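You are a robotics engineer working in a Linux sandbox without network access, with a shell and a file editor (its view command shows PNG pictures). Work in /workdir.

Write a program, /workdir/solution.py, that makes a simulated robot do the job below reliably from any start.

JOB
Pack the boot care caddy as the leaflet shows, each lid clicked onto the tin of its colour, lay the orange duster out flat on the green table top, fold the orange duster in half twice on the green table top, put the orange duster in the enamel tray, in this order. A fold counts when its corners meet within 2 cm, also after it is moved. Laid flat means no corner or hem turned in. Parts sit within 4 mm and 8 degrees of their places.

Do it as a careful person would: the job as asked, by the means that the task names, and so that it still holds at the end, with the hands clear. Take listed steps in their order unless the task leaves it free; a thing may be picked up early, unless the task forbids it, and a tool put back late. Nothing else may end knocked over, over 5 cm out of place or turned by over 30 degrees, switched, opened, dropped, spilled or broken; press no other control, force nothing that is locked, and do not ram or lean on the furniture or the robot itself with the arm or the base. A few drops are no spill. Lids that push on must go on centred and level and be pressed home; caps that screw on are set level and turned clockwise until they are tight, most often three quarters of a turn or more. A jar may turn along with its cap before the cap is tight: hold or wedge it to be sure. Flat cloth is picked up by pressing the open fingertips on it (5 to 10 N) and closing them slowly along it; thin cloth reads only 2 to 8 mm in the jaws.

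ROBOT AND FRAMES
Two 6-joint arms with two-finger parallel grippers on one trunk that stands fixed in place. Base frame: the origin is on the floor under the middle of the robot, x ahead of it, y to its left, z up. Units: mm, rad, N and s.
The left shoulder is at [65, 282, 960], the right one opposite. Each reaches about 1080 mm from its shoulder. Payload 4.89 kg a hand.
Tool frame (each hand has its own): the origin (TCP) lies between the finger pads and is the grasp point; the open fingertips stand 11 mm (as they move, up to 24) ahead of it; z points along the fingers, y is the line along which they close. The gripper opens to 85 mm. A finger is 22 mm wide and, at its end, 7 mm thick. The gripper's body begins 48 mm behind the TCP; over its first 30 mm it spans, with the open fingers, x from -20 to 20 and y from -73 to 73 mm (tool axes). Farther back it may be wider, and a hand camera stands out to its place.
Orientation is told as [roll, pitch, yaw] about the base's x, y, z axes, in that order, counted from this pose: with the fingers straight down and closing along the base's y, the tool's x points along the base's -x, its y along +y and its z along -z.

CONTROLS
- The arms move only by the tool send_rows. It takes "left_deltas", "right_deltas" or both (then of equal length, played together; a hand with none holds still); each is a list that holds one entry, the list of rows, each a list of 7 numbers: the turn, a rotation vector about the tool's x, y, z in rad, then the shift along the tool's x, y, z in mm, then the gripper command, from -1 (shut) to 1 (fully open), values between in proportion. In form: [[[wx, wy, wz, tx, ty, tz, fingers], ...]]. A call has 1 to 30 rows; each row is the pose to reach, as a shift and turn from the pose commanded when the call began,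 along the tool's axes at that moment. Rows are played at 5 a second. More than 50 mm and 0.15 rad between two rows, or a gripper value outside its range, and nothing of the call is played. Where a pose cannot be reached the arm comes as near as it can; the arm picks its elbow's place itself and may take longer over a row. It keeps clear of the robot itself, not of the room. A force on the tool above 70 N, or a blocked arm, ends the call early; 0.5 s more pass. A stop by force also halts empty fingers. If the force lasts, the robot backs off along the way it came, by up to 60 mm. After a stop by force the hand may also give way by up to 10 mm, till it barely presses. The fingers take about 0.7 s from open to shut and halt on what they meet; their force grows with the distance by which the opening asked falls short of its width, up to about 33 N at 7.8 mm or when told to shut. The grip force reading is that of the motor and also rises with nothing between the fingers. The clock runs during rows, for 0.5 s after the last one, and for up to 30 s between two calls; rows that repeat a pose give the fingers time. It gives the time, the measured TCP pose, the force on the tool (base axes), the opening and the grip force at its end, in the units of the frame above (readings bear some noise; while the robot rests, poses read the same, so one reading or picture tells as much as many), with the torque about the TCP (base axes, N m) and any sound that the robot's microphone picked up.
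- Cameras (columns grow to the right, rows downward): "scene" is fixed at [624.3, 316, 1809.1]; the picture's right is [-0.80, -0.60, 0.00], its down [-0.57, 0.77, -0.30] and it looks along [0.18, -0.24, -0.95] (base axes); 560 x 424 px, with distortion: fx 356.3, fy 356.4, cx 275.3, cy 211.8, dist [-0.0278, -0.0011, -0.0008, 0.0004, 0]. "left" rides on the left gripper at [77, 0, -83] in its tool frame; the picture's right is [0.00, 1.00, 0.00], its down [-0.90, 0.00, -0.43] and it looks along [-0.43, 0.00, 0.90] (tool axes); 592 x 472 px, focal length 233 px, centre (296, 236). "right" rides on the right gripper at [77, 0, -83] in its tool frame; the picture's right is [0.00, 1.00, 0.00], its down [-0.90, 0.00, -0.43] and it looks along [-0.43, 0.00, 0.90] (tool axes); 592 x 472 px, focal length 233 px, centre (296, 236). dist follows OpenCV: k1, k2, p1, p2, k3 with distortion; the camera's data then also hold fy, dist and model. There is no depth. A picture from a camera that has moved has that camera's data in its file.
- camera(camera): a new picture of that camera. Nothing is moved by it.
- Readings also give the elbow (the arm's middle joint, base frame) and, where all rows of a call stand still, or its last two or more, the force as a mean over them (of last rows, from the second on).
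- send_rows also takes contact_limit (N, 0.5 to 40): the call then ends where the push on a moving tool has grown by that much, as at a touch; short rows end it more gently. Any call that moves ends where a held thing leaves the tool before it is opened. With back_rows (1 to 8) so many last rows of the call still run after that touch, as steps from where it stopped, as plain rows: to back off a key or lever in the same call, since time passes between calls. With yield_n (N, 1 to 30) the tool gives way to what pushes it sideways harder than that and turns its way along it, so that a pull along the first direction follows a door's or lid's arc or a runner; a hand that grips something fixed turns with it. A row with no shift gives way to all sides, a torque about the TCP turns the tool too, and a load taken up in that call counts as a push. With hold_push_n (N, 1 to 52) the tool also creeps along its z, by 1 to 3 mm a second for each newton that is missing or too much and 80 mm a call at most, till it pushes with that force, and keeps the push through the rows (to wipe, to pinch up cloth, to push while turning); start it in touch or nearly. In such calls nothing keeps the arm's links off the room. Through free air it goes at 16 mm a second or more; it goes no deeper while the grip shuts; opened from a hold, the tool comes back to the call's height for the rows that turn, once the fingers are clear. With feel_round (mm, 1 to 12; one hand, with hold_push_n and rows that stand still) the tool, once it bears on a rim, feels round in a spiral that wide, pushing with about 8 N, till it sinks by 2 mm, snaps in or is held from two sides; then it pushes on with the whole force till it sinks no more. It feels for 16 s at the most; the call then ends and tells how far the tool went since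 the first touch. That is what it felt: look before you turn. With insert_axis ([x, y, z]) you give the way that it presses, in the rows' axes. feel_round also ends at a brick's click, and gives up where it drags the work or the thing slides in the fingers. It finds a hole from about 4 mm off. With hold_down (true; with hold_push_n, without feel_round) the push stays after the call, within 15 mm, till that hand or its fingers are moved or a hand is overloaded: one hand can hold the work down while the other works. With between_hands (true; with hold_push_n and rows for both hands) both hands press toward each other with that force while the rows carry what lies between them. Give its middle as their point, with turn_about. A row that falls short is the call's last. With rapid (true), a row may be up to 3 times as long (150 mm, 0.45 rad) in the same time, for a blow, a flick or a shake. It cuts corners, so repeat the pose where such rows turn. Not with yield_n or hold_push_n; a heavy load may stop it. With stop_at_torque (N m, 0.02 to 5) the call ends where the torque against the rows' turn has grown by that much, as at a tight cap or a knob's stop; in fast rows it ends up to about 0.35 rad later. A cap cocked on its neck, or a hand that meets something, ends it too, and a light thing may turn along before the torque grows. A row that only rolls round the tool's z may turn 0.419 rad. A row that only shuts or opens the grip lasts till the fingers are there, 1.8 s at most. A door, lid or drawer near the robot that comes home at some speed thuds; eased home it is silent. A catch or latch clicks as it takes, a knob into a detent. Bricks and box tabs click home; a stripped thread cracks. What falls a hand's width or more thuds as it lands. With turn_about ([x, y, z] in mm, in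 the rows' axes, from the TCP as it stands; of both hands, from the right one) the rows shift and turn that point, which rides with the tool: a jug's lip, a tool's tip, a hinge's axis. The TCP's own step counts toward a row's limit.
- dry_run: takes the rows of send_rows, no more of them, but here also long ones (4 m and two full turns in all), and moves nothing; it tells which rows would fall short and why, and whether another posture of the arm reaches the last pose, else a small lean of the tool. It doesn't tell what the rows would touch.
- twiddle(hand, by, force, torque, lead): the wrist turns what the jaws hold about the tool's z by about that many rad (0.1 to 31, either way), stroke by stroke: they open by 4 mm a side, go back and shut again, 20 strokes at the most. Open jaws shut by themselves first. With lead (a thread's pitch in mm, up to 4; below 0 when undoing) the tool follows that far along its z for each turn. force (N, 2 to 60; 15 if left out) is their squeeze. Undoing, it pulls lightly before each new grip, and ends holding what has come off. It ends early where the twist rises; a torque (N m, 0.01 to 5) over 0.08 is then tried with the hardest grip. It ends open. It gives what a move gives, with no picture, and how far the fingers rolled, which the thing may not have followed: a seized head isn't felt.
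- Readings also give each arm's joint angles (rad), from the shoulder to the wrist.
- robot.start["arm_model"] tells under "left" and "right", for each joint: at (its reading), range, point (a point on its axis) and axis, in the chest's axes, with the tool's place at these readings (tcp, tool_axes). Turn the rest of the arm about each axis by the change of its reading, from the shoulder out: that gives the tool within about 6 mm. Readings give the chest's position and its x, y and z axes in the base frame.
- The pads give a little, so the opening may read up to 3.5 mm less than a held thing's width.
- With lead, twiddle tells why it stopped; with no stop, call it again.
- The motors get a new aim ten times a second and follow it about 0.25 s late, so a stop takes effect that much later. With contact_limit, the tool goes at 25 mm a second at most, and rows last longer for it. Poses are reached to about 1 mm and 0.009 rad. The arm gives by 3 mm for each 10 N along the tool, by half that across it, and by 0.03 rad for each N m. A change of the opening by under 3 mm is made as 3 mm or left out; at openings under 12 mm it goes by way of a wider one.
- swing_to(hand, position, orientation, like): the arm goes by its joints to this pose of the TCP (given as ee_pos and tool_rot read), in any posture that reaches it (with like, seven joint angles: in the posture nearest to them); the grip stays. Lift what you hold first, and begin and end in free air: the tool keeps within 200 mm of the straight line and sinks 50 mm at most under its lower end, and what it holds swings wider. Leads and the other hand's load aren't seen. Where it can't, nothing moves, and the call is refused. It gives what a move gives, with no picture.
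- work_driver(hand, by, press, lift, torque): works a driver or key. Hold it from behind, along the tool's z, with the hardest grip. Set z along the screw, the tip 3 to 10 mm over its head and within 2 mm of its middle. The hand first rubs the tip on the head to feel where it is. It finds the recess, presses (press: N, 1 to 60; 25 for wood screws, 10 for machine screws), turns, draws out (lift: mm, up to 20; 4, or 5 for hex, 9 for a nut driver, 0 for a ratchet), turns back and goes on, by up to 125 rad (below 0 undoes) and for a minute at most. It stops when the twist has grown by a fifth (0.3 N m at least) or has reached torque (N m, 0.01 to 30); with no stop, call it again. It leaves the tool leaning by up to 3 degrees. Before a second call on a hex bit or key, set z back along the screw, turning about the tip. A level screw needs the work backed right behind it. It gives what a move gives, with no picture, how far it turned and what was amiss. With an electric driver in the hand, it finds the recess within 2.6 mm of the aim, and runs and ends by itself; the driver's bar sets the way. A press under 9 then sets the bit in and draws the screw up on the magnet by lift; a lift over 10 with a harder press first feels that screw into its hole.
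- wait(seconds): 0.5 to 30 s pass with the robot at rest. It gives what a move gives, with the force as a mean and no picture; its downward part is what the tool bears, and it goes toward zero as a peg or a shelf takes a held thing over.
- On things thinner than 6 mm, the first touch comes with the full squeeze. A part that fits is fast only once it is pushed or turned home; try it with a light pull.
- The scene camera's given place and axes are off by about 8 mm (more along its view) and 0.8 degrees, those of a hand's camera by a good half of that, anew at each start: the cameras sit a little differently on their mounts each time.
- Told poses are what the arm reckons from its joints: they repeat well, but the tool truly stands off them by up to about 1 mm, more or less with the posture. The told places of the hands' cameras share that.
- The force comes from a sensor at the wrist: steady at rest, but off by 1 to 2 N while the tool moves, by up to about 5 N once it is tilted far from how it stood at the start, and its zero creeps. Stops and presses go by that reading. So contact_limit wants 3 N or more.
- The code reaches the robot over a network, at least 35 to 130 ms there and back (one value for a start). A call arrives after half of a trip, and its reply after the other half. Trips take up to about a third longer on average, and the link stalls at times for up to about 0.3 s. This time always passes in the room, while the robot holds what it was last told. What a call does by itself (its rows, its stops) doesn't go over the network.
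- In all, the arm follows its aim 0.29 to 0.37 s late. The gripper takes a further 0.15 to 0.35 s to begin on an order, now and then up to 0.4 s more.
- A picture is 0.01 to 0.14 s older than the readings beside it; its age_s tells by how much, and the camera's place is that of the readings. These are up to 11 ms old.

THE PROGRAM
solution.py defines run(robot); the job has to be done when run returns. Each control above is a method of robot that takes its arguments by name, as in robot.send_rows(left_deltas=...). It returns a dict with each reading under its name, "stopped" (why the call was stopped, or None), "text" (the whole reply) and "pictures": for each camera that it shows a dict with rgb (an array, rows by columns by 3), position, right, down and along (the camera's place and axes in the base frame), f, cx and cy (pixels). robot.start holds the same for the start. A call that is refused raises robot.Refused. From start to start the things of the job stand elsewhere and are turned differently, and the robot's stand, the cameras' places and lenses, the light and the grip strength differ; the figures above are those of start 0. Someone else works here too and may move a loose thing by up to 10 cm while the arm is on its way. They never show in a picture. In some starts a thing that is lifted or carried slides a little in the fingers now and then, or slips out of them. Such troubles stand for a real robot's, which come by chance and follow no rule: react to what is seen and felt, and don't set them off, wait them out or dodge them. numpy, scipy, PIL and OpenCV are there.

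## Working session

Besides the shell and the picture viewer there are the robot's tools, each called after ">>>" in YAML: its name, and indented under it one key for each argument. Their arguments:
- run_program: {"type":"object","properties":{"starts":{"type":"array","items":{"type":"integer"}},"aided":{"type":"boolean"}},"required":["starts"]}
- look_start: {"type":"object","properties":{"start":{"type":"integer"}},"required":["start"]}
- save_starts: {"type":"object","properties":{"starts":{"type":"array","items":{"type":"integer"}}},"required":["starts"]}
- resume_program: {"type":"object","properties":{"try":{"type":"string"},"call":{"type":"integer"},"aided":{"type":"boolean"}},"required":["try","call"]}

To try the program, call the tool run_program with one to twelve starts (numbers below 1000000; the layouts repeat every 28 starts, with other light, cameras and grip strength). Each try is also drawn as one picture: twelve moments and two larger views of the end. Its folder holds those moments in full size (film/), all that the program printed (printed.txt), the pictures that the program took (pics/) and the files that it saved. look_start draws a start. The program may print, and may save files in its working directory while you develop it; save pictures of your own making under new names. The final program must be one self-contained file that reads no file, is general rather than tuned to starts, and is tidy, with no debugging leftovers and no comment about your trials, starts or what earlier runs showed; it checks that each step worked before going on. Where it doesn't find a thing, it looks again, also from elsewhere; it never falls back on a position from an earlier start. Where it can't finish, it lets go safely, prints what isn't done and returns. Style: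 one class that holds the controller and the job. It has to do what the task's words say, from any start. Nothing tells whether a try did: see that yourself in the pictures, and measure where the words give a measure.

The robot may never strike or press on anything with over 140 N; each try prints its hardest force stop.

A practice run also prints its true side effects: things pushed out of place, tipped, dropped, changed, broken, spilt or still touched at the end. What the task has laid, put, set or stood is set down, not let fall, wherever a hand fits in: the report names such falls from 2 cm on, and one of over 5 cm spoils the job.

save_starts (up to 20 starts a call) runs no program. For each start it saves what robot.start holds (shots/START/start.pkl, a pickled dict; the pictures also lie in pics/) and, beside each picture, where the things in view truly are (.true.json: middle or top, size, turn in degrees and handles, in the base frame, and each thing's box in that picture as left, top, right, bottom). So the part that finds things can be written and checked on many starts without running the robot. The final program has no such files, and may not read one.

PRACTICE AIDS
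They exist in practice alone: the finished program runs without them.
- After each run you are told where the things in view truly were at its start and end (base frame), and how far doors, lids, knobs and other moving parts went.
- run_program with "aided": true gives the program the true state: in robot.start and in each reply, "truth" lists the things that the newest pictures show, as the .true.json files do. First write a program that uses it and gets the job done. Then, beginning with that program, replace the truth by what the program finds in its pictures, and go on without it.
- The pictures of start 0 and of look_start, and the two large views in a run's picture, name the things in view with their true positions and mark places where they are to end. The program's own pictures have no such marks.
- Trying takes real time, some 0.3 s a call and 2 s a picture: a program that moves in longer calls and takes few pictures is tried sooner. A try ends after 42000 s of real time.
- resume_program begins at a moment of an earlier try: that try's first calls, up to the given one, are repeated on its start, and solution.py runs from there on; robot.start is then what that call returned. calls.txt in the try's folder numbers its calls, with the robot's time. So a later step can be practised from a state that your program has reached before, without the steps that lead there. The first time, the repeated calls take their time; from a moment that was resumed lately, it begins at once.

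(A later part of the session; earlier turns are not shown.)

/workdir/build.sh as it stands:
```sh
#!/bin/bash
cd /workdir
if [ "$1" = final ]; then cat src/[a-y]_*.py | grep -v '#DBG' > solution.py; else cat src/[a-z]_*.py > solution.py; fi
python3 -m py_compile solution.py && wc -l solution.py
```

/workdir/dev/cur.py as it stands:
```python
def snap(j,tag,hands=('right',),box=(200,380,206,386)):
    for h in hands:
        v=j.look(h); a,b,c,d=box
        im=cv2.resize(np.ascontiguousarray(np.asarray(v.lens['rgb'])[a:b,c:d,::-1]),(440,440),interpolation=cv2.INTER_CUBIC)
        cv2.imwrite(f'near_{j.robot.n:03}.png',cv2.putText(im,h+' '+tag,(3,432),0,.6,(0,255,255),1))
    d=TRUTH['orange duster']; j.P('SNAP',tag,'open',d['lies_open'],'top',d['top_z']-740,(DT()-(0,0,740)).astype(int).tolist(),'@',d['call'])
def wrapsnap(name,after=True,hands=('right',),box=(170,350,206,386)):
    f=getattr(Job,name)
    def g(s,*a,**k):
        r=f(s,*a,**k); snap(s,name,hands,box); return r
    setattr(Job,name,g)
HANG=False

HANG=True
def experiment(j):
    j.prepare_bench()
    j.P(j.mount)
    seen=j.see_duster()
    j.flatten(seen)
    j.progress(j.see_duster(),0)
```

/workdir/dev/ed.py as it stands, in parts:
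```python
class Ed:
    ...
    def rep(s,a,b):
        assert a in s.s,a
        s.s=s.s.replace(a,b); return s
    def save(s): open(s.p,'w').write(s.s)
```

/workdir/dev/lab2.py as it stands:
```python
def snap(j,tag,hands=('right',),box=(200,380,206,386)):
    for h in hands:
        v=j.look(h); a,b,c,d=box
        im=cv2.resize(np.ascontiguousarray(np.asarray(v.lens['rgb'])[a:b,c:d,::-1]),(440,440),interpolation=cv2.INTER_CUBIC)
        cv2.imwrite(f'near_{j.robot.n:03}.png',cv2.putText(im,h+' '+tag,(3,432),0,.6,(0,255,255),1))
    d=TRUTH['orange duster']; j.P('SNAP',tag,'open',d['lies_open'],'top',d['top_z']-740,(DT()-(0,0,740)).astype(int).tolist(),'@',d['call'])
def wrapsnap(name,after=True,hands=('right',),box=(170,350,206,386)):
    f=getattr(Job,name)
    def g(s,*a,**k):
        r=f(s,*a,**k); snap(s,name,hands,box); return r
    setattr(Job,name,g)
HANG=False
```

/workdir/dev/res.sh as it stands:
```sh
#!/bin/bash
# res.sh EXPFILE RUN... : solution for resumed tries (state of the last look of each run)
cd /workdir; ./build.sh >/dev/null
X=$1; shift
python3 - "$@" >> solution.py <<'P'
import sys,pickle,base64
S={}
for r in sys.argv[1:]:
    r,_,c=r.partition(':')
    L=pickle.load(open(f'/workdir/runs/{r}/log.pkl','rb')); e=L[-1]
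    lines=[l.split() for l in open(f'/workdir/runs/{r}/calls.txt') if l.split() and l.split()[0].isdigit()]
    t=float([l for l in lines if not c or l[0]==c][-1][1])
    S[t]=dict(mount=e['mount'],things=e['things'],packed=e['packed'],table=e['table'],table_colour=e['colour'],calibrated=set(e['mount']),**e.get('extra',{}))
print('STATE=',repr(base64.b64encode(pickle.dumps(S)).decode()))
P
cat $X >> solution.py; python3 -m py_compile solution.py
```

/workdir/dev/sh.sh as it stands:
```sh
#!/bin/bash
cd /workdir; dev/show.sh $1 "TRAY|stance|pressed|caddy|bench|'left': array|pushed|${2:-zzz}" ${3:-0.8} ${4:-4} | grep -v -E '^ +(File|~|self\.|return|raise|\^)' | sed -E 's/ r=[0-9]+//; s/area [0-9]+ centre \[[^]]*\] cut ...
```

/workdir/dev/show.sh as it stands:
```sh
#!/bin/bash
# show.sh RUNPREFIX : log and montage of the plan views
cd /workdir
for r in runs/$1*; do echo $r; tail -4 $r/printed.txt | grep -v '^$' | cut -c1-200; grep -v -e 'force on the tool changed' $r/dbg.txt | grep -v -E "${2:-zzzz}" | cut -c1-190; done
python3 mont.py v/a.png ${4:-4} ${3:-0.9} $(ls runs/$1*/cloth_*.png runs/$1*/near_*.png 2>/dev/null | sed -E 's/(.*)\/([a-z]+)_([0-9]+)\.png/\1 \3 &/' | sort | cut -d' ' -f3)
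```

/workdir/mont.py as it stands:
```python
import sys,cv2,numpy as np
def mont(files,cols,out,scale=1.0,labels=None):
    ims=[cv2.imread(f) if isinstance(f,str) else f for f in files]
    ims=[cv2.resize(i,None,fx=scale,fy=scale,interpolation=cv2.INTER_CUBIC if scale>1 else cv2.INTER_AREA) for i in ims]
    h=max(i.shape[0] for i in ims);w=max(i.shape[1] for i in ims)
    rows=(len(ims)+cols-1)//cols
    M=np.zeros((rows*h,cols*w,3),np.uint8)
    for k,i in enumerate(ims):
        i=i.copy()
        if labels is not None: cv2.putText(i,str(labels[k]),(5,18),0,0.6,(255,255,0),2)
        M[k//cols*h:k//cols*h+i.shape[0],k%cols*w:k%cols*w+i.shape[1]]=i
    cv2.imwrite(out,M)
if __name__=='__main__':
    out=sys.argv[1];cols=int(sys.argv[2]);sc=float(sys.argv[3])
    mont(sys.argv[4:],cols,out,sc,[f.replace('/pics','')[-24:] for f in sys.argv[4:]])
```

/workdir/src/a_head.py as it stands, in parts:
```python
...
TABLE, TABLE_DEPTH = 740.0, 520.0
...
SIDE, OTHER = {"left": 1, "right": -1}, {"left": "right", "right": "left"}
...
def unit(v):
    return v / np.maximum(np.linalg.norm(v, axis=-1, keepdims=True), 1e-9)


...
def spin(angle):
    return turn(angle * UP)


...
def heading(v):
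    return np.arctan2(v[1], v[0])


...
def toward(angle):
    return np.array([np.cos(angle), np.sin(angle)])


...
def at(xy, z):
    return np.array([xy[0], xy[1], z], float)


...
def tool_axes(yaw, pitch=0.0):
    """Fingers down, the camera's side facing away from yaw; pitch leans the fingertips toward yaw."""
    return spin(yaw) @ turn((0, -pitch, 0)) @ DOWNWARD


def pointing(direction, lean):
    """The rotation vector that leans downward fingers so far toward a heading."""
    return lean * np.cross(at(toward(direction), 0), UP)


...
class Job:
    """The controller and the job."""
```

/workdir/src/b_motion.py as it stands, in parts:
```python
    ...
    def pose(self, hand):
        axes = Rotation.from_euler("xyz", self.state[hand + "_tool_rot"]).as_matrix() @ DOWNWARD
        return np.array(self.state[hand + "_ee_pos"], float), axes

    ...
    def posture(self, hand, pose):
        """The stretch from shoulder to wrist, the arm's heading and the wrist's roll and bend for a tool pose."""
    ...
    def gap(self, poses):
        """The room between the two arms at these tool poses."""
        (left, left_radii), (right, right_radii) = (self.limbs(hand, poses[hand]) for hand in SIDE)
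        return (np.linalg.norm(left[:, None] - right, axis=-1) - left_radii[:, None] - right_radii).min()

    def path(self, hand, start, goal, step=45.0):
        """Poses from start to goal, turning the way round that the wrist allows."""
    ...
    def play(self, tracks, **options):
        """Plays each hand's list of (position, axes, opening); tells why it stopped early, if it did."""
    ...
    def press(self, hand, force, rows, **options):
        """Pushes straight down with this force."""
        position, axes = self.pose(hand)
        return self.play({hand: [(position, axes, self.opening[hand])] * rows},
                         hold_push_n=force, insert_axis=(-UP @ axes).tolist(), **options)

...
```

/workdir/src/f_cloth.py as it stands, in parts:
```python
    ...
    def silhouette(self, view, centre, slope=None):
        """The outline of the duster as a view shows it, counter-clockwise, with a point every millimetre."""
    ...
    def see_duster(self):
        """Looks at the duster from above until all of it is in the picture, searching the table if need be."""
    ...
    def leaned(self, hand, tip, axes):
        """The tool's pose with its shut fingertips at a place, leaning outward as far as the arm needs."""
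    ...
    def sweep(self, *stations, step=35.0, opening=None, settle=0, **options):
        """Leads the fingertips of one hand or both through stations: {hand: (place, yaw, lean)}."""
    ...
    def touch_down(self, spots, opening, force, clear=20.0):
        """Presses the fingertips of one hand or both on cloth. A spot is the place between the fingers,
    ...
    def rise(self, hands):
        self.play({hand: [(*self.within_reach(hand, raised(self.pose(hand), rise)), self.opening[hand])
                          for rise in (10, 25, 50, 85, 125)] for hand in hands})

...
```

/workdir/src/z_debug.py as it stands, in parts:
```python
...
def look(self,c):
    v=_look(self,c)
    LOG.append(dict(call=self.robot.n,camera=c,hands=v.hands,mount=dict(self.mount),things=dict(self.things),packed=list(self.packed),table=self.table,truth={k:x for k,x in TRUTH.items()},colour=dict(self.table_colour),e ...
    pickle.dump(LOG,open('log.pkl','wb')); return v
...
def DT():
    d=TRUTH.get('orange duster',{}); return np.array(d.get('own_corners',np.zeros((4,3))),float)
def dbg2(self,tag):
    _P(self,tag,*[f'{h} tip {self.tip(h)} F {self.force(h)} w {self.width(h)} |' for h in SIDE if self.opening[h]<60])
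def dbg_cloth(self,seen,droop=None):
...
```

View /workdir/v/a.png

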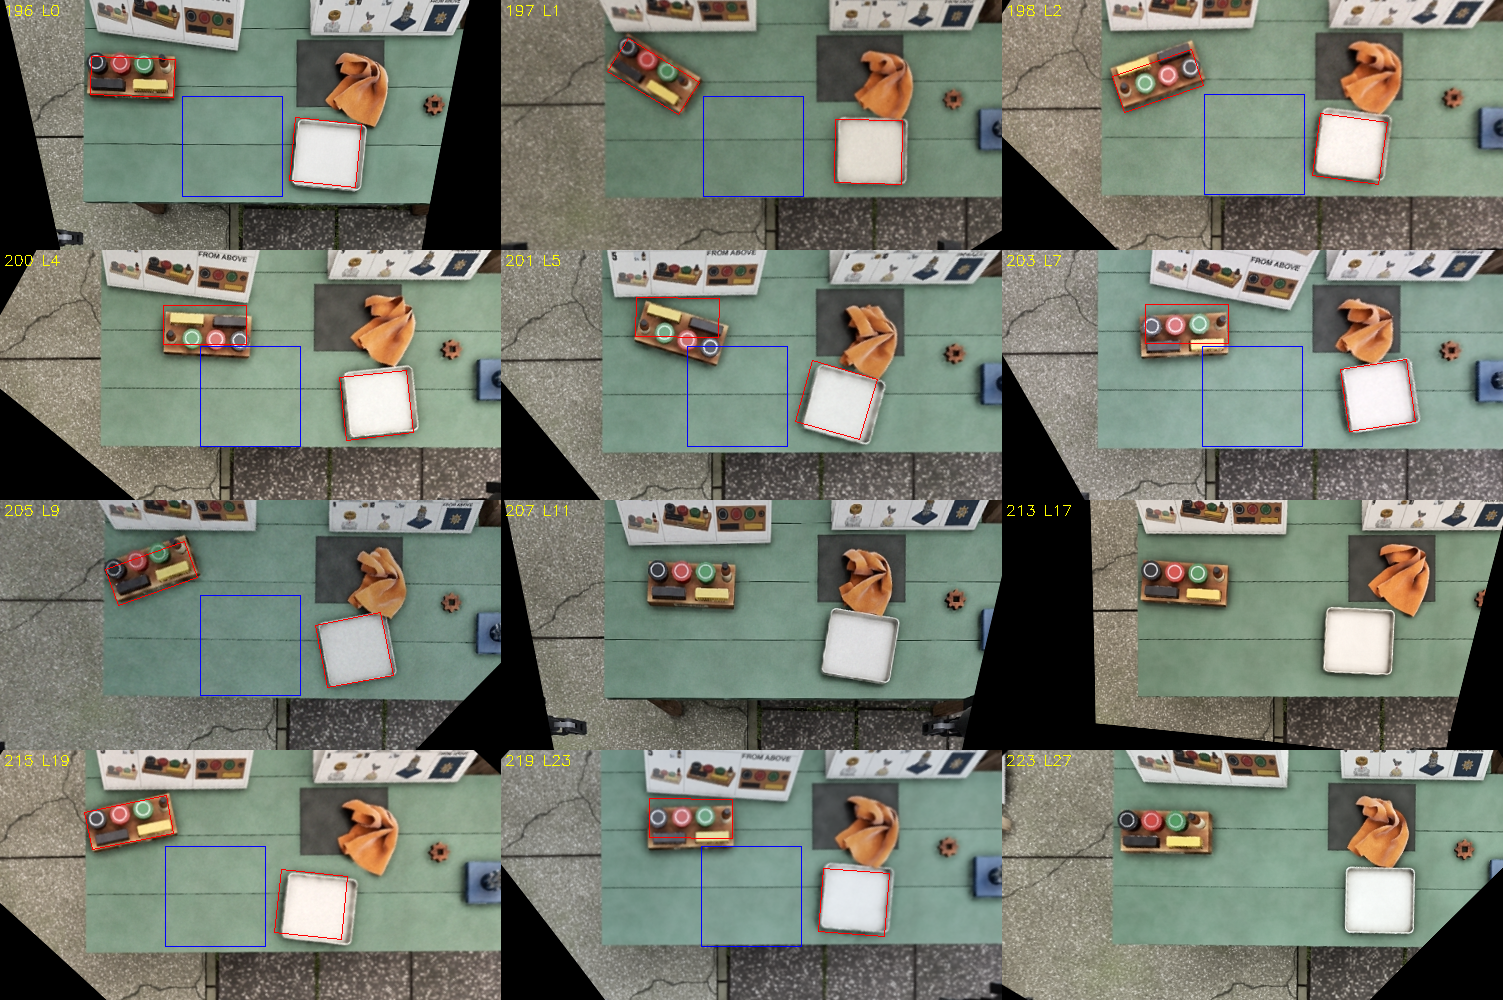

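```bash
cd /workdir && cp src/f_cloth.py dev/f_cloth_v3.txt && cat dev/ed.py && for s in 203 205 215; do grep -E "bench|CLOTH" runs/044_start$s/dbg.txt | grep -v None | head -6 | tail -3 | cut -c1-200; grep bench runs/044_start$s/dbg.txt | tail -1; done
python3 mont.py v/a.png 4 0.9 runs/044_start196/cloth_205.png runs/044_start196/cloth_239.png runs/044_start203/cloth_236.png runs/044_start215/cloth_387.png
```

```text
class Ed:
    def __init__(s,name): s.p=f'/workdir/src/{name}.py'; s.s=open(s.p).read()
    def swap(s,name,new):
        """replace method `name` (up to the next method / decorator / section)"""
        import re
        i=s.s.index('    def '+name+'(')
        m=re.compile(r'\n(    def |    @|    # -----)').search(s.s,i+10)
        k=m.start()+1 if m else len(s.s)
        s.s=s.s[:i]+(new.strip('\n')+'\n\n' if new.strip() else '')+s.s[k:]; return s
    def rep(s,a,b):
        assert a in s.s,a
        s.s=s.s.replace(a,b); return s
    def save(s): open(s.p,'w').write(s.s)
207 t=380 r=936 CLOTH area 40248 centre [ 661.5 -112.9] cut True open 0.44 top 783.0 [[763, -8, 757], [665, 38, 745], [565, -146, 716], [662, -204, 758]] @ 207
219 t=406 r=1127 CLOTH area 34523 centre [797.7  -2.7] cut True open 0.41 top 776.0 [[718, 64, 741], [774, 143, 761], [707, -107, 741], [895, -103, 749]] @ 219
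234 t=438 r=1314 CLOTH area 61760 centre [712.7  -8.8] cut True open 0.72 top 779.0 [[842, 70, 757], [635, 126, 743], [626, -123, 741], [855, -115, 741]] @ 234
187 t=324 r=696 bench [592.  -0.] 18.760268996991392 9.0
188 t=346 r=989 CLOTH area 40504 centre [811.1   2.3] cut True open 0.5 top 788.0 [[885, 160, 743], [773, 131, 741], [720, -121, 744], [854, -33, 755]] @ 188
211 t=397 r=1246 CLOTH area 73193 centre [721.9  22.9] cut True open 0.85 top 764.0 [[862, 162, 743], [616, 138, 741], [602, -124, 753], [837, -122, 753]] @ 211
213 t=399 r=1250 CLOTH area 37139 centre [682.5  30.2] cut False open 0.85 top 764.0 [[862, 162, 743], [616, 138, 741], [602, -124, 753], [837, -122, 753]] @ 213
156 t=263 r=529 bench [593.1  -1. ] 5.487493212695659 35.568766045659345
263 t=409 r=759 TROUBLE the tray is not to be seen 10 ['finish_duster', 'prepare_bench', 'see_tray']
292 t=449 r=830 TROUBLE the tray is not to be seen 10 ['finish_duster', 'prepare_bench', 'see_tray']
321 t=489 r=892 TROUBLE the tray is not to be seen 10 ['finish_duster', 'prepare_bench', 'see_tray']
344 t=521 r=936 bench [592. 104.] 8.582478465703488 32.1677974864543
```

View /workdir/v/a.png

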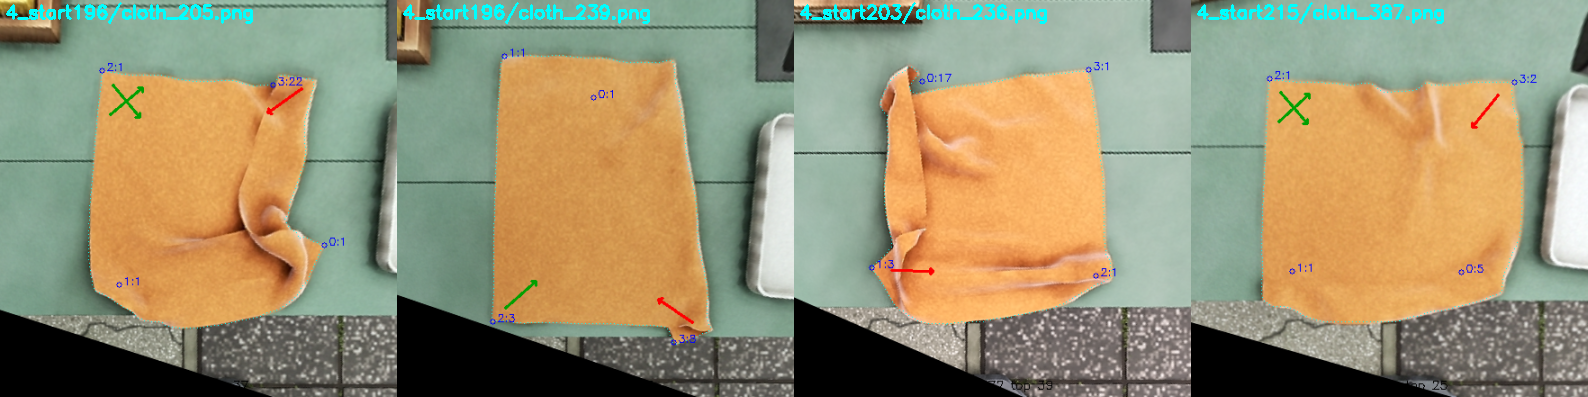

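```bash
cd /workdir && python3 - <<'E'
import sys; sys.path.insert(0,'dev')
from ed import Ed
e=Ed('f_cloth')
e.rep("for hand, share in itertools.product(now, np.linspace(0, 1, 80)):","for hand, share in itertools.product(now, np.linspace(0, 1, 240)):")
e.rep("np.linalg.norm(b[1] - a[1]) / 0.16)","np.linalg.norm(b[1] - a[1]) / 0.17)")
e.save()
E
cat > dev/tidy.inc <<'E'
def glide(self, places, pivot, course, force=4.0):
    swing=course[-1][1]
    row=toward(heading(places['left']-places['right'])) if len(places)==2 else self.bench.aside
    self.touch_down({h:(p,row,swing) for h,p in places.items()},0.0,force)
    steps,last=[],(pivot,0.0)
    for goal in course:
        n=int(max(np.linalg.norm(goal[0]-last[0])/12,abs(goal[1]-last[1])/0.08))+1
        steps+=[(last[0]+(goal[0]-last[0])*k/n,last[1]+(goal[1]-last[1])*k/n) for k in range(1,n+1)]
        steps+=steps[-1:]*2; last=goal
    self.play({h:[(at(c,0)+spin(a)@(self.pose(h)[0]-at(pivot,0)),spin(a)@self.pose(h)[1],0.0) for c,a in steps] for h in places},hold_push_n=force)
    self.dbg2('glided'); self.rise(places)
def comb(self,pin,strokes,h=3.5):
    pin=np.array(pin,float); strokes=np.array(strokes,float)
    hand='left' if (strokes[0].mean(0)-pin)@self.bench.aside>0 else 'right'; other=OTHER[hand]
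    away=unit(unit(pin-strokes[0].mean(0))-0.7*SIDE[hand]*self.bench.aside)
    sp=(heading(-away),pointing(heading(-away),0.55))
    self.sweep({other:(at(pin,TABLE+120),*sp)},{other:(at(pin,TABLE+25),*sp)},step=45,opening=0,settle=1)
    self.sweep({other:(at(pin,TABLE+3),*sp)},contact_limit=5)
    self.press(other,20,4,hold_down=True)
    for start,end in strokes:
        u=unit(end-start)
        ys=[heading(u)+s*np.pi/2 for s in (1,-1)]
        yaw=min(ys,key=lambda y:abs(self.posture(hand,(at(start,TABLE),tool_axes(y)))[2]))
        ss=(yaw,np.zeros(3))
        self.P('comb',hand,pin,start,end,'gap',self.gap({other:self.pose(other),hand:self.leaned(hand,at(start,TABLE),tool_axes(yaw))}))
        self.sweep({hand:(at(start,TABLE+60),*ss)},{hand:(at(start,TABLE+15),*ss)},step=45,opening=0,settle=1)
        self.sweep({hand:(at(start,TABLE+h),*ss)},step=6,settle=2); self.dbg2('down')
        for k in (1,2,3):
            self.sweep({hand:(at(start+(end-start)*k/3,TABLE+h),*ss)},step=10); self.dbg2('mid')
        self.sweep({hand:(at(end,TABLE+60),*ss)})
        self.dbg_cloth(self.silhouette(self.look(hand),start))
    self.rise([hand]); self.rise([other])
Job.glide=glide; Job.comb=comb
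RAW=False
E
cat > dev/x23.tmpl <<'E'
def experiment(j):
    A=lambda *a:np.array(a,float)
    c=DT()[2]; t=j.robot.start['time_s']; j.pinched={}; j.nipped=set()
    j.P('start',t)
    j.see_duster()
    if abs(t-369)<3:
        j.comb((780,165),[((825,70),(825,-140)),((765,75),(765,-140)),((710,75),(690,-140))],3.5)
    elif abs(t-440)<3:
        j.comb((760,-100),[((810,-10),(810,175)),((740,0),(740,185)),((680,10),(680,185))],2.8)
    elif abs(t-446)<3:
        p=A(755,35)
        j.glide({'left':p+(-75,85),'right':p+(85,-55)},p,[(A(750,40),-np.pi/2)])
        j.see_duster(); p=A(750,40)
        j.glide({'left':p+(100,110),'right':p+(100,-110)},p,[(A(520,40),0.0),(A(750,40),0.0)])
    else:
        p=A(730,100)
        j.glide({'left':p+(0,110),'right':p+(0,-110)},p,[(A(635,100),0.0),(A(790,100),0.0)])
    j.see_duster()
E
cat dev/tidy.inc dev/x23.tmpl > dev/tmp.tmpl; (cat dev/lab2.py; cat dev/tmp.tmpl) > dev/cur.py; dev/res.sh dev/cur.py 044_start196:205 044_start196:239 044_start203:236 044_start215:387; grep -E "^ *(205|239) " runs/044_start196/calls.txt; grep -E "^ *236 " runs/044_start203/calls.txt; grep -E "^ *387 " runs/044_start215/calls.txt; grep "^387" runs/044_start215/dbg.txt | cut -c1-200
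```

```text
205 369.5 s camera
239 445.8 s camera
236 439.4 s camera
387 624.5 s camera
387 t=624 r=1561 CLOTH area 70835 centre [704.8  93.4] cut False open 0.81 top 765.0 [[623, 13, 745], [624, 201, 741], [838, 226, 741], [834, -46, 742]] @ 387
387 t=624 r=1561 frame -0.5 268 289 fill 0.917 miss 41 blunt [0.8 0.8 2.2 3.4] [127. 101.  90. 101.]
387 t=624 r=1561 ROUND done 0 open 0.81 top 25.0 pairs [188. 215. 219. 272. 303. 324.]
387 t=624 r=1561 hem [597.9 -28.3] [833.8 -40.7] 236 22 104
387 t=624 r=1561 hem [833.8 -40.7] [836.4 226.3] 267 12 52
387 t=624 r=1561 hem [836.4 226.3] [588.9 234.7] 248 2 64
387 t=624 r=1561 hem [588.9 234.7] [597.9 -28.3] 263 26 84
387 t=624 r=1561 stance {'left': (-49, 0), 'right': (51, 0)} 1
```

```bash
cd /workdir && sed -i "s/p+(100,110),'right':p+(100,-110)},p,\[(A(520,40)/p+(60,110),'right':p+(60,-110)},p,[(A(550,40)/" dev/x23.tmpl && (cat dev/lab2.py dev/tidy.inc dev/x23.tmpl) > dev/cur.py; dev/res.sh dev/cur.py 044_start196:205 044_start196:239 044_start203:236 044_start215:387
```

```text
(no output)
```

>>> resume_program:
  try: "044_start196"
  call: 205
  aided: true

```text
start 196: the program ran to its end; ended at 427 s after 33 calls; force stops 0; side effects: none; picture: runs/055_start196/film.png
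truly, at the start (base frame, mm): boot care caddy middle [956.0, 351.0, 753.0], turned -92.0 degrees; black polish tin middle [733.0, 222.0, 757.0], turned 140.0 degrees; red polish tin middle [790.0, 25.0, 757.0], turned -13.0 degrees; green polish tin middle [745.0, 407.0, 757.0], turned 74.0 degrees; black shoe brush middle [941.0, 154.0, 757.0], turned -108.0 degrees; yellow shoe brush middle [823.0, 306.0, 757.0], turned -99.0 degrees; leather oil bottle middle [871.0, 130.0, 777.0], turned -4.0 degrees; black tin lid middle [667.0, 135.0, 746.0], turned -94.0 degrees; red tin lid middle [646.0, 439.0, 746.0], turned 39.0 degrees; green tin lid middle [693.0, 322.0, 746.0], turned -125.0 degrees; orange duster middle [941.0, -319.0, 763.0], its own corners [[997.0, -248.0, 744.0], [1008.0, -305.0, 750.0], [828.0, -340.0, 741.0], [893.0, -220.0, 747.0]], 28% lying open; green table top top [850.0, -210.0, 740.0], turned -90.0 degrees; tray top [726.0, -229.0, 744.0], turned -95.0 degrees; enamel tray middle [726.0, -229.0, 752.0], turned -95.0 degrees
truly, at the end (base frame, mm): boot care caddy middle [957.0, 351.0, 753.0], turned -92.0 degrees; black polish tin middle [981.0, 443.0, 769.0], turned 144.0 degrees; red polish tin middle [979.0, 374.0, 769.0], turned 15.0 degrees; green polish tin middle [978.0, 307.0, 769.0], turned 66.0 degrees; black shoe brush middle [923.0, 415.0, 769.0], turned -92.0 degrees; yellow shoe brush middle [920.0, 291.0, 769.0], turned -92.0 degrees; leather oil bottle middle [974.0, 247.0, 789.0], turned 12.0 degrees; black tin lid middle [981.0, 443.0, 783.0], turned -55.0 degrees; red tin lid middle [979.0, 374.0, 783.0], turned 67.0 degrees; green tin lid middle [978.0, 307.0, 783.0], turned -85.0 degrees; orange duster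 middle [729.0, 33.0, 742.0], its own corners [[613.0, -136.0, 741.0], [585.0, 153.0, 742.0], [861.0, 194.0, 741.0], [860.0, -98.0, 747.0]], 90% lying open; green table top top [850.0, -210.0, 740.0], turned -90.0 degrees; tray top [722.0, -258.0, 744.0], turned -97.0 degrees; enamel tray middle [722.0, -258.0, 752.0], turned -97.0 degrees; end collar middle [790.0, -675.0, 866.0], turned -90.0 degrees
```

>>> resume_program:
  try: "044_start196"
  call: 239
  aided: true

```text
start 196: the program ran to its end; ended at 502 s after 27 calls; force stops 0; side effects: none; picture: runs/056_start196/film.png
truly, at the start (base frame, mm): boot care caddy middle [956.0, 351.0, 753.0], turned -92.0 degrees; black polish tin middle [733.0, 222.0, 757.0], turned 140.0 degrees; red polish tin middle [790.0, 25.0, 757.0], turned -13.0 degrees; green polish tin middle [745.0, 407.0, 757.0], turned 74.0 degrees; black shoe brush middle [941.0, 154.0, 757.0], turned -108.0 degrees; yellow shoe brush middle [823.0, 306.0, 757.0], turned -99.0 degrees; leather oil bottle middle [871.0, 130.0, 777.0], turned -4.0 degrees; black tin lid middle [667.0, 135.0, 746.0], turned -94.0 degrees; red tin lid middle [646.0, 439.0, 746.0], turned 39.0 degrees; green tin lid middle [693.0, 322.0, 746.0], turned -125.0 degrees; orange duster middle [941.0, -319.0, 763.0], its own corners [[997.0, -248.0, 744.0], [1008.0, -305.0, 750.0], [828.0, -340.0, 741.0], [893.0, -220.0, 747.0]], 28% lying open; green table top top [850.0, -210.0, 740.0], turned -90.0 degrees; tray top [726.0, -229.0, 744.0], turned -95.0 degrees; enamel tray middle [726.0, -229.0, 752.0], turned -95.0 degrees
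truly, at the end (base frame, mm): boot care caddy middle [957.0, 351.0, 753.0], turned -92.0 degrees; black polish tin middle [981.0, 443.0, 769.0], turned 144.0 degrees; red polish tin middle [979.0, 374.0, 769.0], turned 15.0 degrees; green polish tin middle [978.0, 307.0, 769.0], turned 66.0 degrees; black shoe brush middle [923.0, 415.0, 769.0], turned -92.0 degrees; yellow shoe brush middle [920.0, 291.0, 769.0], turned -92.0 degrees; leather oil bottle middle [974.0, 247.0, 789.0], turned 12.0 degrees; black tin lid middle [981.0, 443.0, 783.0], turned -55.0 degrees; red tin lid middle [979.0, 374.0, 783.0], turned 67.0 degrees; green tin lid middle [978.0, 307.0, 783.0], turned -85.0 degrees; orange duster middle [719.0, 42.0, 741.0], its own corners [[571.0, -104.0, 733.0], [864.0, -105.0, 741.0], [869.0, 187.0, 742.0], [576.0, 192.0, 734.0]], 99% lying open; green table top top [850.0, -210.0, 740.0], turned -90.0 degrees; tray top [727.0, -229.0, 744.0], turned -95.0 degrees; enamel tray middle [727.0, -229.0, 752.0], turned -95.0 degrees
```

```bash
cd /workdir; dev/sh.sh 05[56] 'zzz' 0.8 4
```

```text
runs/055_start196
 0 t=370 start 369.5
 2 t=371 CLOTH open 0.7 top 777.0 [[669,-66,741],[625,162,741],[863,181,741],[847,-9,762]]
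 4 t=373 CLOTH open 0.7 top 777.0 [[669,-66,741],[625,162,741],[863,181,741],[847,-9,762]]
 7 t=380 comb right [780. 165.] [825. 70.] [ 825. -140.] gap 49.9890389827777
 9 t=385 down left tip [781. 165.3 746.3] F [-2.1 0.8 18.8] w 0.0 | right tip [825.1 69.9 744.1] F [1.3 0.5 0.7] w 0.0 |
 10 t=387 mid left tip [781. 165.2 746.4] F [-3.4 1.8 21.8] w 0.0 | right tip [824.6 0.3 743.1] F [0.5 0.4 0.1] w 0.0 |
 11 t=390 mid left tip [781. 165.2 746.4] F [-2.5 1.3 20.6] w 0.0 | right tip [825.8 -70. 744.1] F [0.3 0.9 0.1] w 0.0 |
 12 t=392 mid left tip [781. 165.2 746.4] F [-2.4 0.9 20.2] w 0.0 | right tip [ 824.7 -140.2 742.9] F [ 0.6 0.8 -0.2] w 0.0 |
 14 t=393 CLOTH open 0.73 top 780.0 [[668,-70,741],[625,162,741],[861,174,741],[835,-93,755]]
 14 t=393 comb right [780. 165.] [765. 75.] [ 765. -140.] gap 36.92017869129974
 16 t=397 down left tip [781. 165.2 746.4] F [-2.4 1.1 20.7] w 0.0 | right tip [765.2 75.1 743.7] F [0.3 0.2 0.6] w 0.0 |
 17 t=399 mid left tip [781. 165.2 746.4] F [-2.6 1. 20.8] w 0.0 | right tip [764.2 2.8 743. ] F [0.6 0.4 0.1] w 0.0 |
 18 t=402 mid left tip [781. 165.2 746.4] F [-2.5 0.8 20.3] w 0.0 | right tip [765.8 -68.1 744.6] F [ 0.2 1.2 -0.4] w 0.0 |
 19 t=404 mid left tip [781. 165.2 746.4] F [-2.6 1.2 20.6] w 0.0 | right tip [ 764.7 -139.7 743.6] F [0.2 0.8 0.7] w 0.0 |
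 21 t=405 CLOTH open 0.76 top 775.0 [[693,-81,741],[613,155,741],[861,179,741],[854,-109,746]]
 21 t=405 comb right [780. 165.] [710. 75.] [ 690. -140.] gap 39.211924073664534
 23 t=409 down left tip [781. 165.2 746.4] F [-2.7 0.7 20.5] w 0.0 | right tip [709.8 74.8 743.2] F [0.9 0.3 0.9] w 0.0 |
 24 t=411 mid left tip [781. 165.2 746.4] F [-2.6 1.5 20.6] w 0.0 | right tip [703.2 3. 744. ] F [ 0.7 0.6 -0.2] w 0.0 |
 25 t=414 mid left tip [781. 165.2 746.4] F [-2.6 0.8 20.6] w 0.0 | right tip [697. -68.3 743.1] F [ 0.8 0.4 -0.2] w 0.0 |
 26 t=416 mid left tip [781. 165.2 746.4] F [-2.8 1.1 21.1] w 0.0 | right tip [ 690.2 -139.6 743.8] F [0.4 1.6 0.2] w 0.0 |
 28 t=417 CLOTH open 0.9 top 766.0 [[613,-136,741],[585,153,742],[861,193,741],[860,-98,747]]
 33 t=426 CLOTH open 0.9 top 766.0 [[613,-136,741],[585,153,742],[861,194,741],[860,-98,747]]
runs/056_start196
 0 t=446 start 445.8
 2 t=447 CLOTH open 0.74 top 758.0 [[857,46,741],[903,145,741],[608,158,743],[585,-43,748]]
 8 t=465 glided left tip [834.9 115.4 740.5] F [-0.5 1.4 3.9] w 0.0 | right tip [694.7 -46. 740.1] F [ 2.7 -0.4 4. ] w 0.0 |
 12 t=472 CLOTH open 0.74 top 760.0 [[762,-64,741],[863,-107,741],[870,188,742],[651,201,742]]
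 19 t=492 glided left tip [810.2 150.7 740.2] F [-1.2 -0.1 2.9] w 0.0 | right tip [810.1 -69.8 739.6] F [0. 0.2 3.4] w 0.0 |
 23 t=499 CLOTH open 0.99 top 746.0 [[571,-104,733],[864,-105,741],[869,187,742],[576,192,734]]
 25 t=500 CLOTH open 0.99 top 746.0 [[571,-104,733],[864,-105,741],[869,187,742],[576,192,734]]
 27 t=502 CLOTH open 0.99 top 746.0 [[571,-104,733],[864,-105,741],[869,187,742],[576,192,734]]
```

View /workdir/v/a.png

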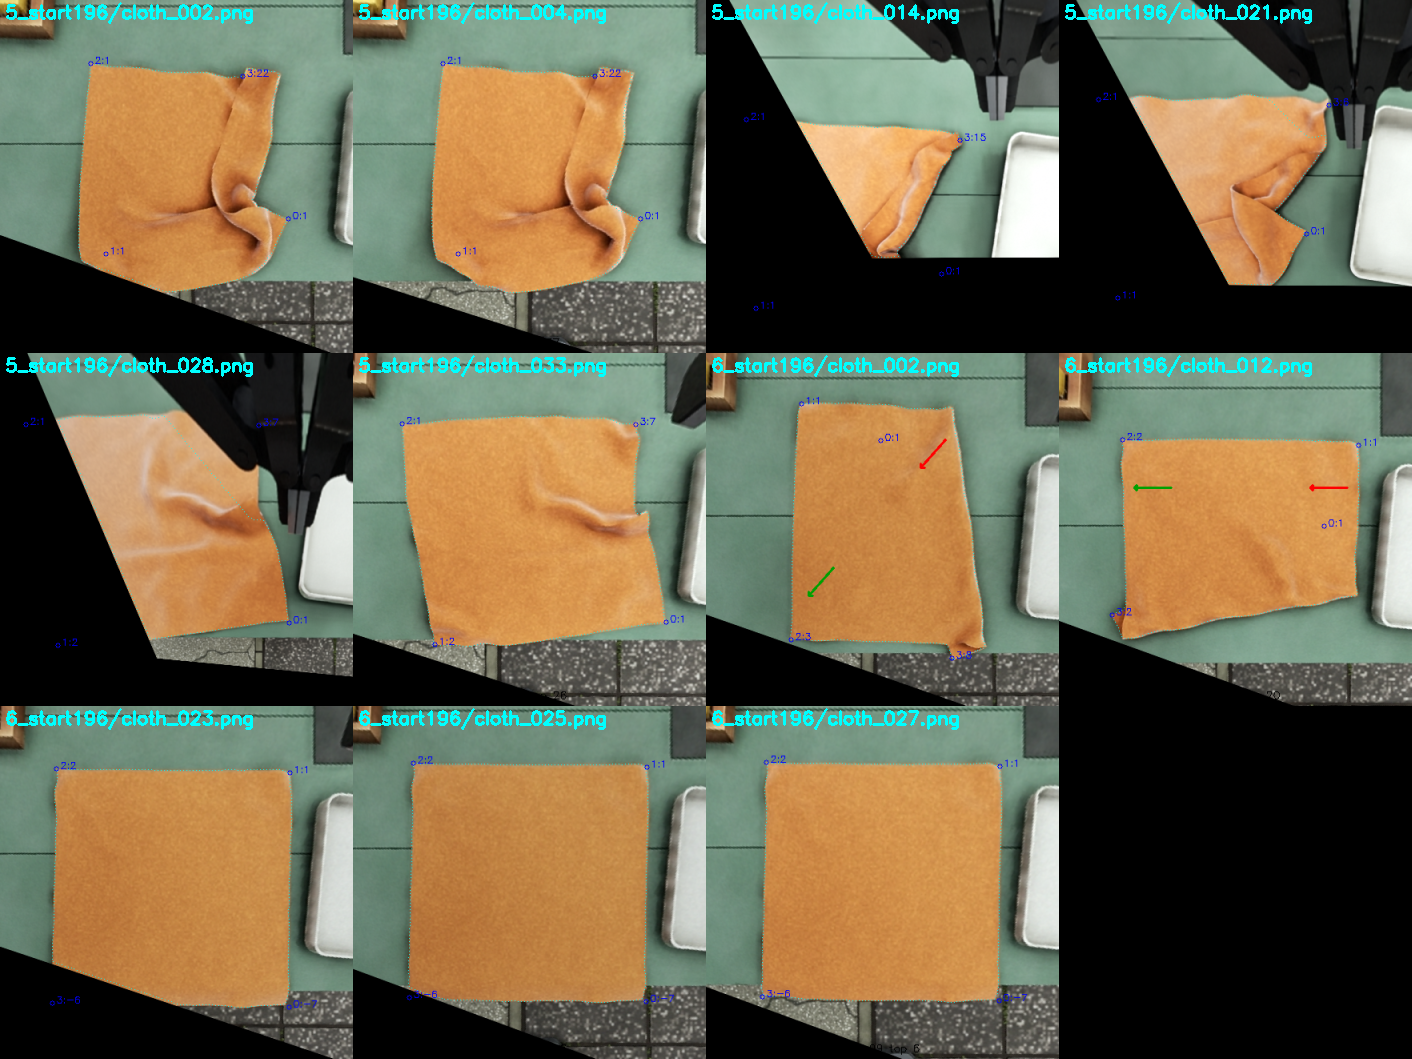

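```bash
cd /workdir && ls runs | tail -3
```

```text
054_start115
055_start196
056_start196
```

```bash
cd /workdir && for s in 197 200 201 219; do ls runs/044_start$s/cloth_*.png | head -6; done > /tmp/l.txt; python3 mont.py v/a.png 6 0.62 $(cat /tmp/l.txt); for s in 197 200 201 219; do echo $s; grep -E "pinched|TROUBLE|taut" runs/044_start$s/dbg.txt | head -7 | sed -E 's/ r=[0-9]+//; s/F \[[^]]*\]//g; s/ +/ /g' | cut -c1-150; done
```

```text
197
182 t=314 pinched left tip [ 714.9 -333.3 749.1] w 0.0 | right tip [ 894.3 -362.7 744.9] w 3.5 |
195 t=351 pinched left tip [735.9 -6.2 741.1] w 4.8 | right tip [ 784.8 -164.9 753.6] w 3.5 |
207 t=378 pinched left tip [790.8 98.3 752.5] w 4.0 | right tip [767. -92.6 740.8] w 3.5 |
210 t=386 taut left tip [ 866.8 95.9 1034.5] w 3.2 | right tip [ 866.2 -111.3 1035. ] w 2.0 |
225 t=414 pinched left tip [661.6 79.9 743.2] w 6.5 | right tip [787.8 -48.9 740.8] w 3.5 |
228 t=422 taut left tip [ 866.4 87.7 1035.8] w 5.2 | right tip [ 867.1 -105.9 1034.3] w 3.2 |
242 t=448 pinched left tip [667. 67.8 744.1] w 6.5 | right tip [ 459.7 -419.6 1004.6] w 40.0 |
200
178 t=304 pinched left tip [ 704.6 -360.4 749.2] w 0.0 | right tip [ 910.6 -358.1 744.6] w 3.6 |
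191 t=341 pinched left tip [740.4 -16.3 741.6] w 2.8 | right tip [ 700.1 -224.2 752.4] w 3.6 |
203 t=369 pinched left tip [781.9 128.4 752. ] w 2.4 | right tip [762. -65. 740.7] w 2.4 |
206 t=377 taut left tip [ 866.6 110.3 1034.5] w 2.4 | right tip [ 866.7 -111.2 1035.7] w 2.0 |
218 t=403 TROUBLE the arms would meet 27 ['finish_duster', 'flatten', 'pinch_hem', 'pinch_corners', 'pinch', 'play']
227 t=424 pinched left tip [647.2 87.1 744.9] w 4.0 | right tip [641.1 -74.3 740.7] w 2.4 |
230 t=432 taut left tip [ 866.6 84.4 1035.5] w 4.0 | right tip [ 866.8 -83.7 1034.7] w 2.8 |
201
186 t=332 pinched left tip [ 717.4 -239.7 749.4] w 0.0 | right tip [ 899.6 -309.1 745. ] w 2.9 |
199 t=369 pinched left tip [738. 97.9 743.2] w 3.1 | right tip [831. -60. 752.6] w 2.9 |
211 t=397 pinched left tip [787.9 154.1 753.1] w 3.1 | right tip [739.6 -18.3 741.5] w 2.9 |
214 t=405 taut left tip [ 866.4 142.3 1033.5] w 3.1 | right tip [ 865.6 -62.9 1035. ] w 2.4 |
226 t=430 pinched left tip [628.6 151.1 745.8] w 6.5 | right tip [ 461.4 -421. 1003.9] w 40.3 |
237 t=459 pinched left tip [636.2 340. 751.8] w 4.8 | right tip [649.5 127.6 741.1] w 1.9 |
249 t=489 pinched left tip [798.5 -4. 747.8] w 4.1 | right tip [781.5 -90. 752.7] w 1.9 |
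219
187 t=341 pinched left tip [ 711.6 -291.5 749. ] w 0.0 | right tip [ 904.6 -308.6 745. ] w 4.0 |
200 t=380 pinched left tip [679.7 42.4 741.1] w 4.4 | right tip [ 808.7 -117.3 753.5] w 4.4 |
212 t=410 pinched left tip [783.3 125. 752.4] w 4.4 | right tip [740.6 12.4 744.3] w 2.0 |
215 t=419 taut left tip [ 866.7 96. 1035. ] w 4.0 | right tip [ 866.5 -96. 1035.5] w 2.0 |
222 t=436 TROUBLE the arms would meet 33 ['finish_duster', 'flatten', 'open_out', 'lift_heap', 'pinch_corners', 'pinch', 'touch_down', 'sweep', 'play'
229 t=450 pinched right tip [676.5 -74.9 742.6] w 2.4 |
229 t=450 TROUBLE the arms would meet 22 ['finish_duster', 'flatten', 'open_out', 'lift_heap', 'carry', 'sweep', 'play']
```

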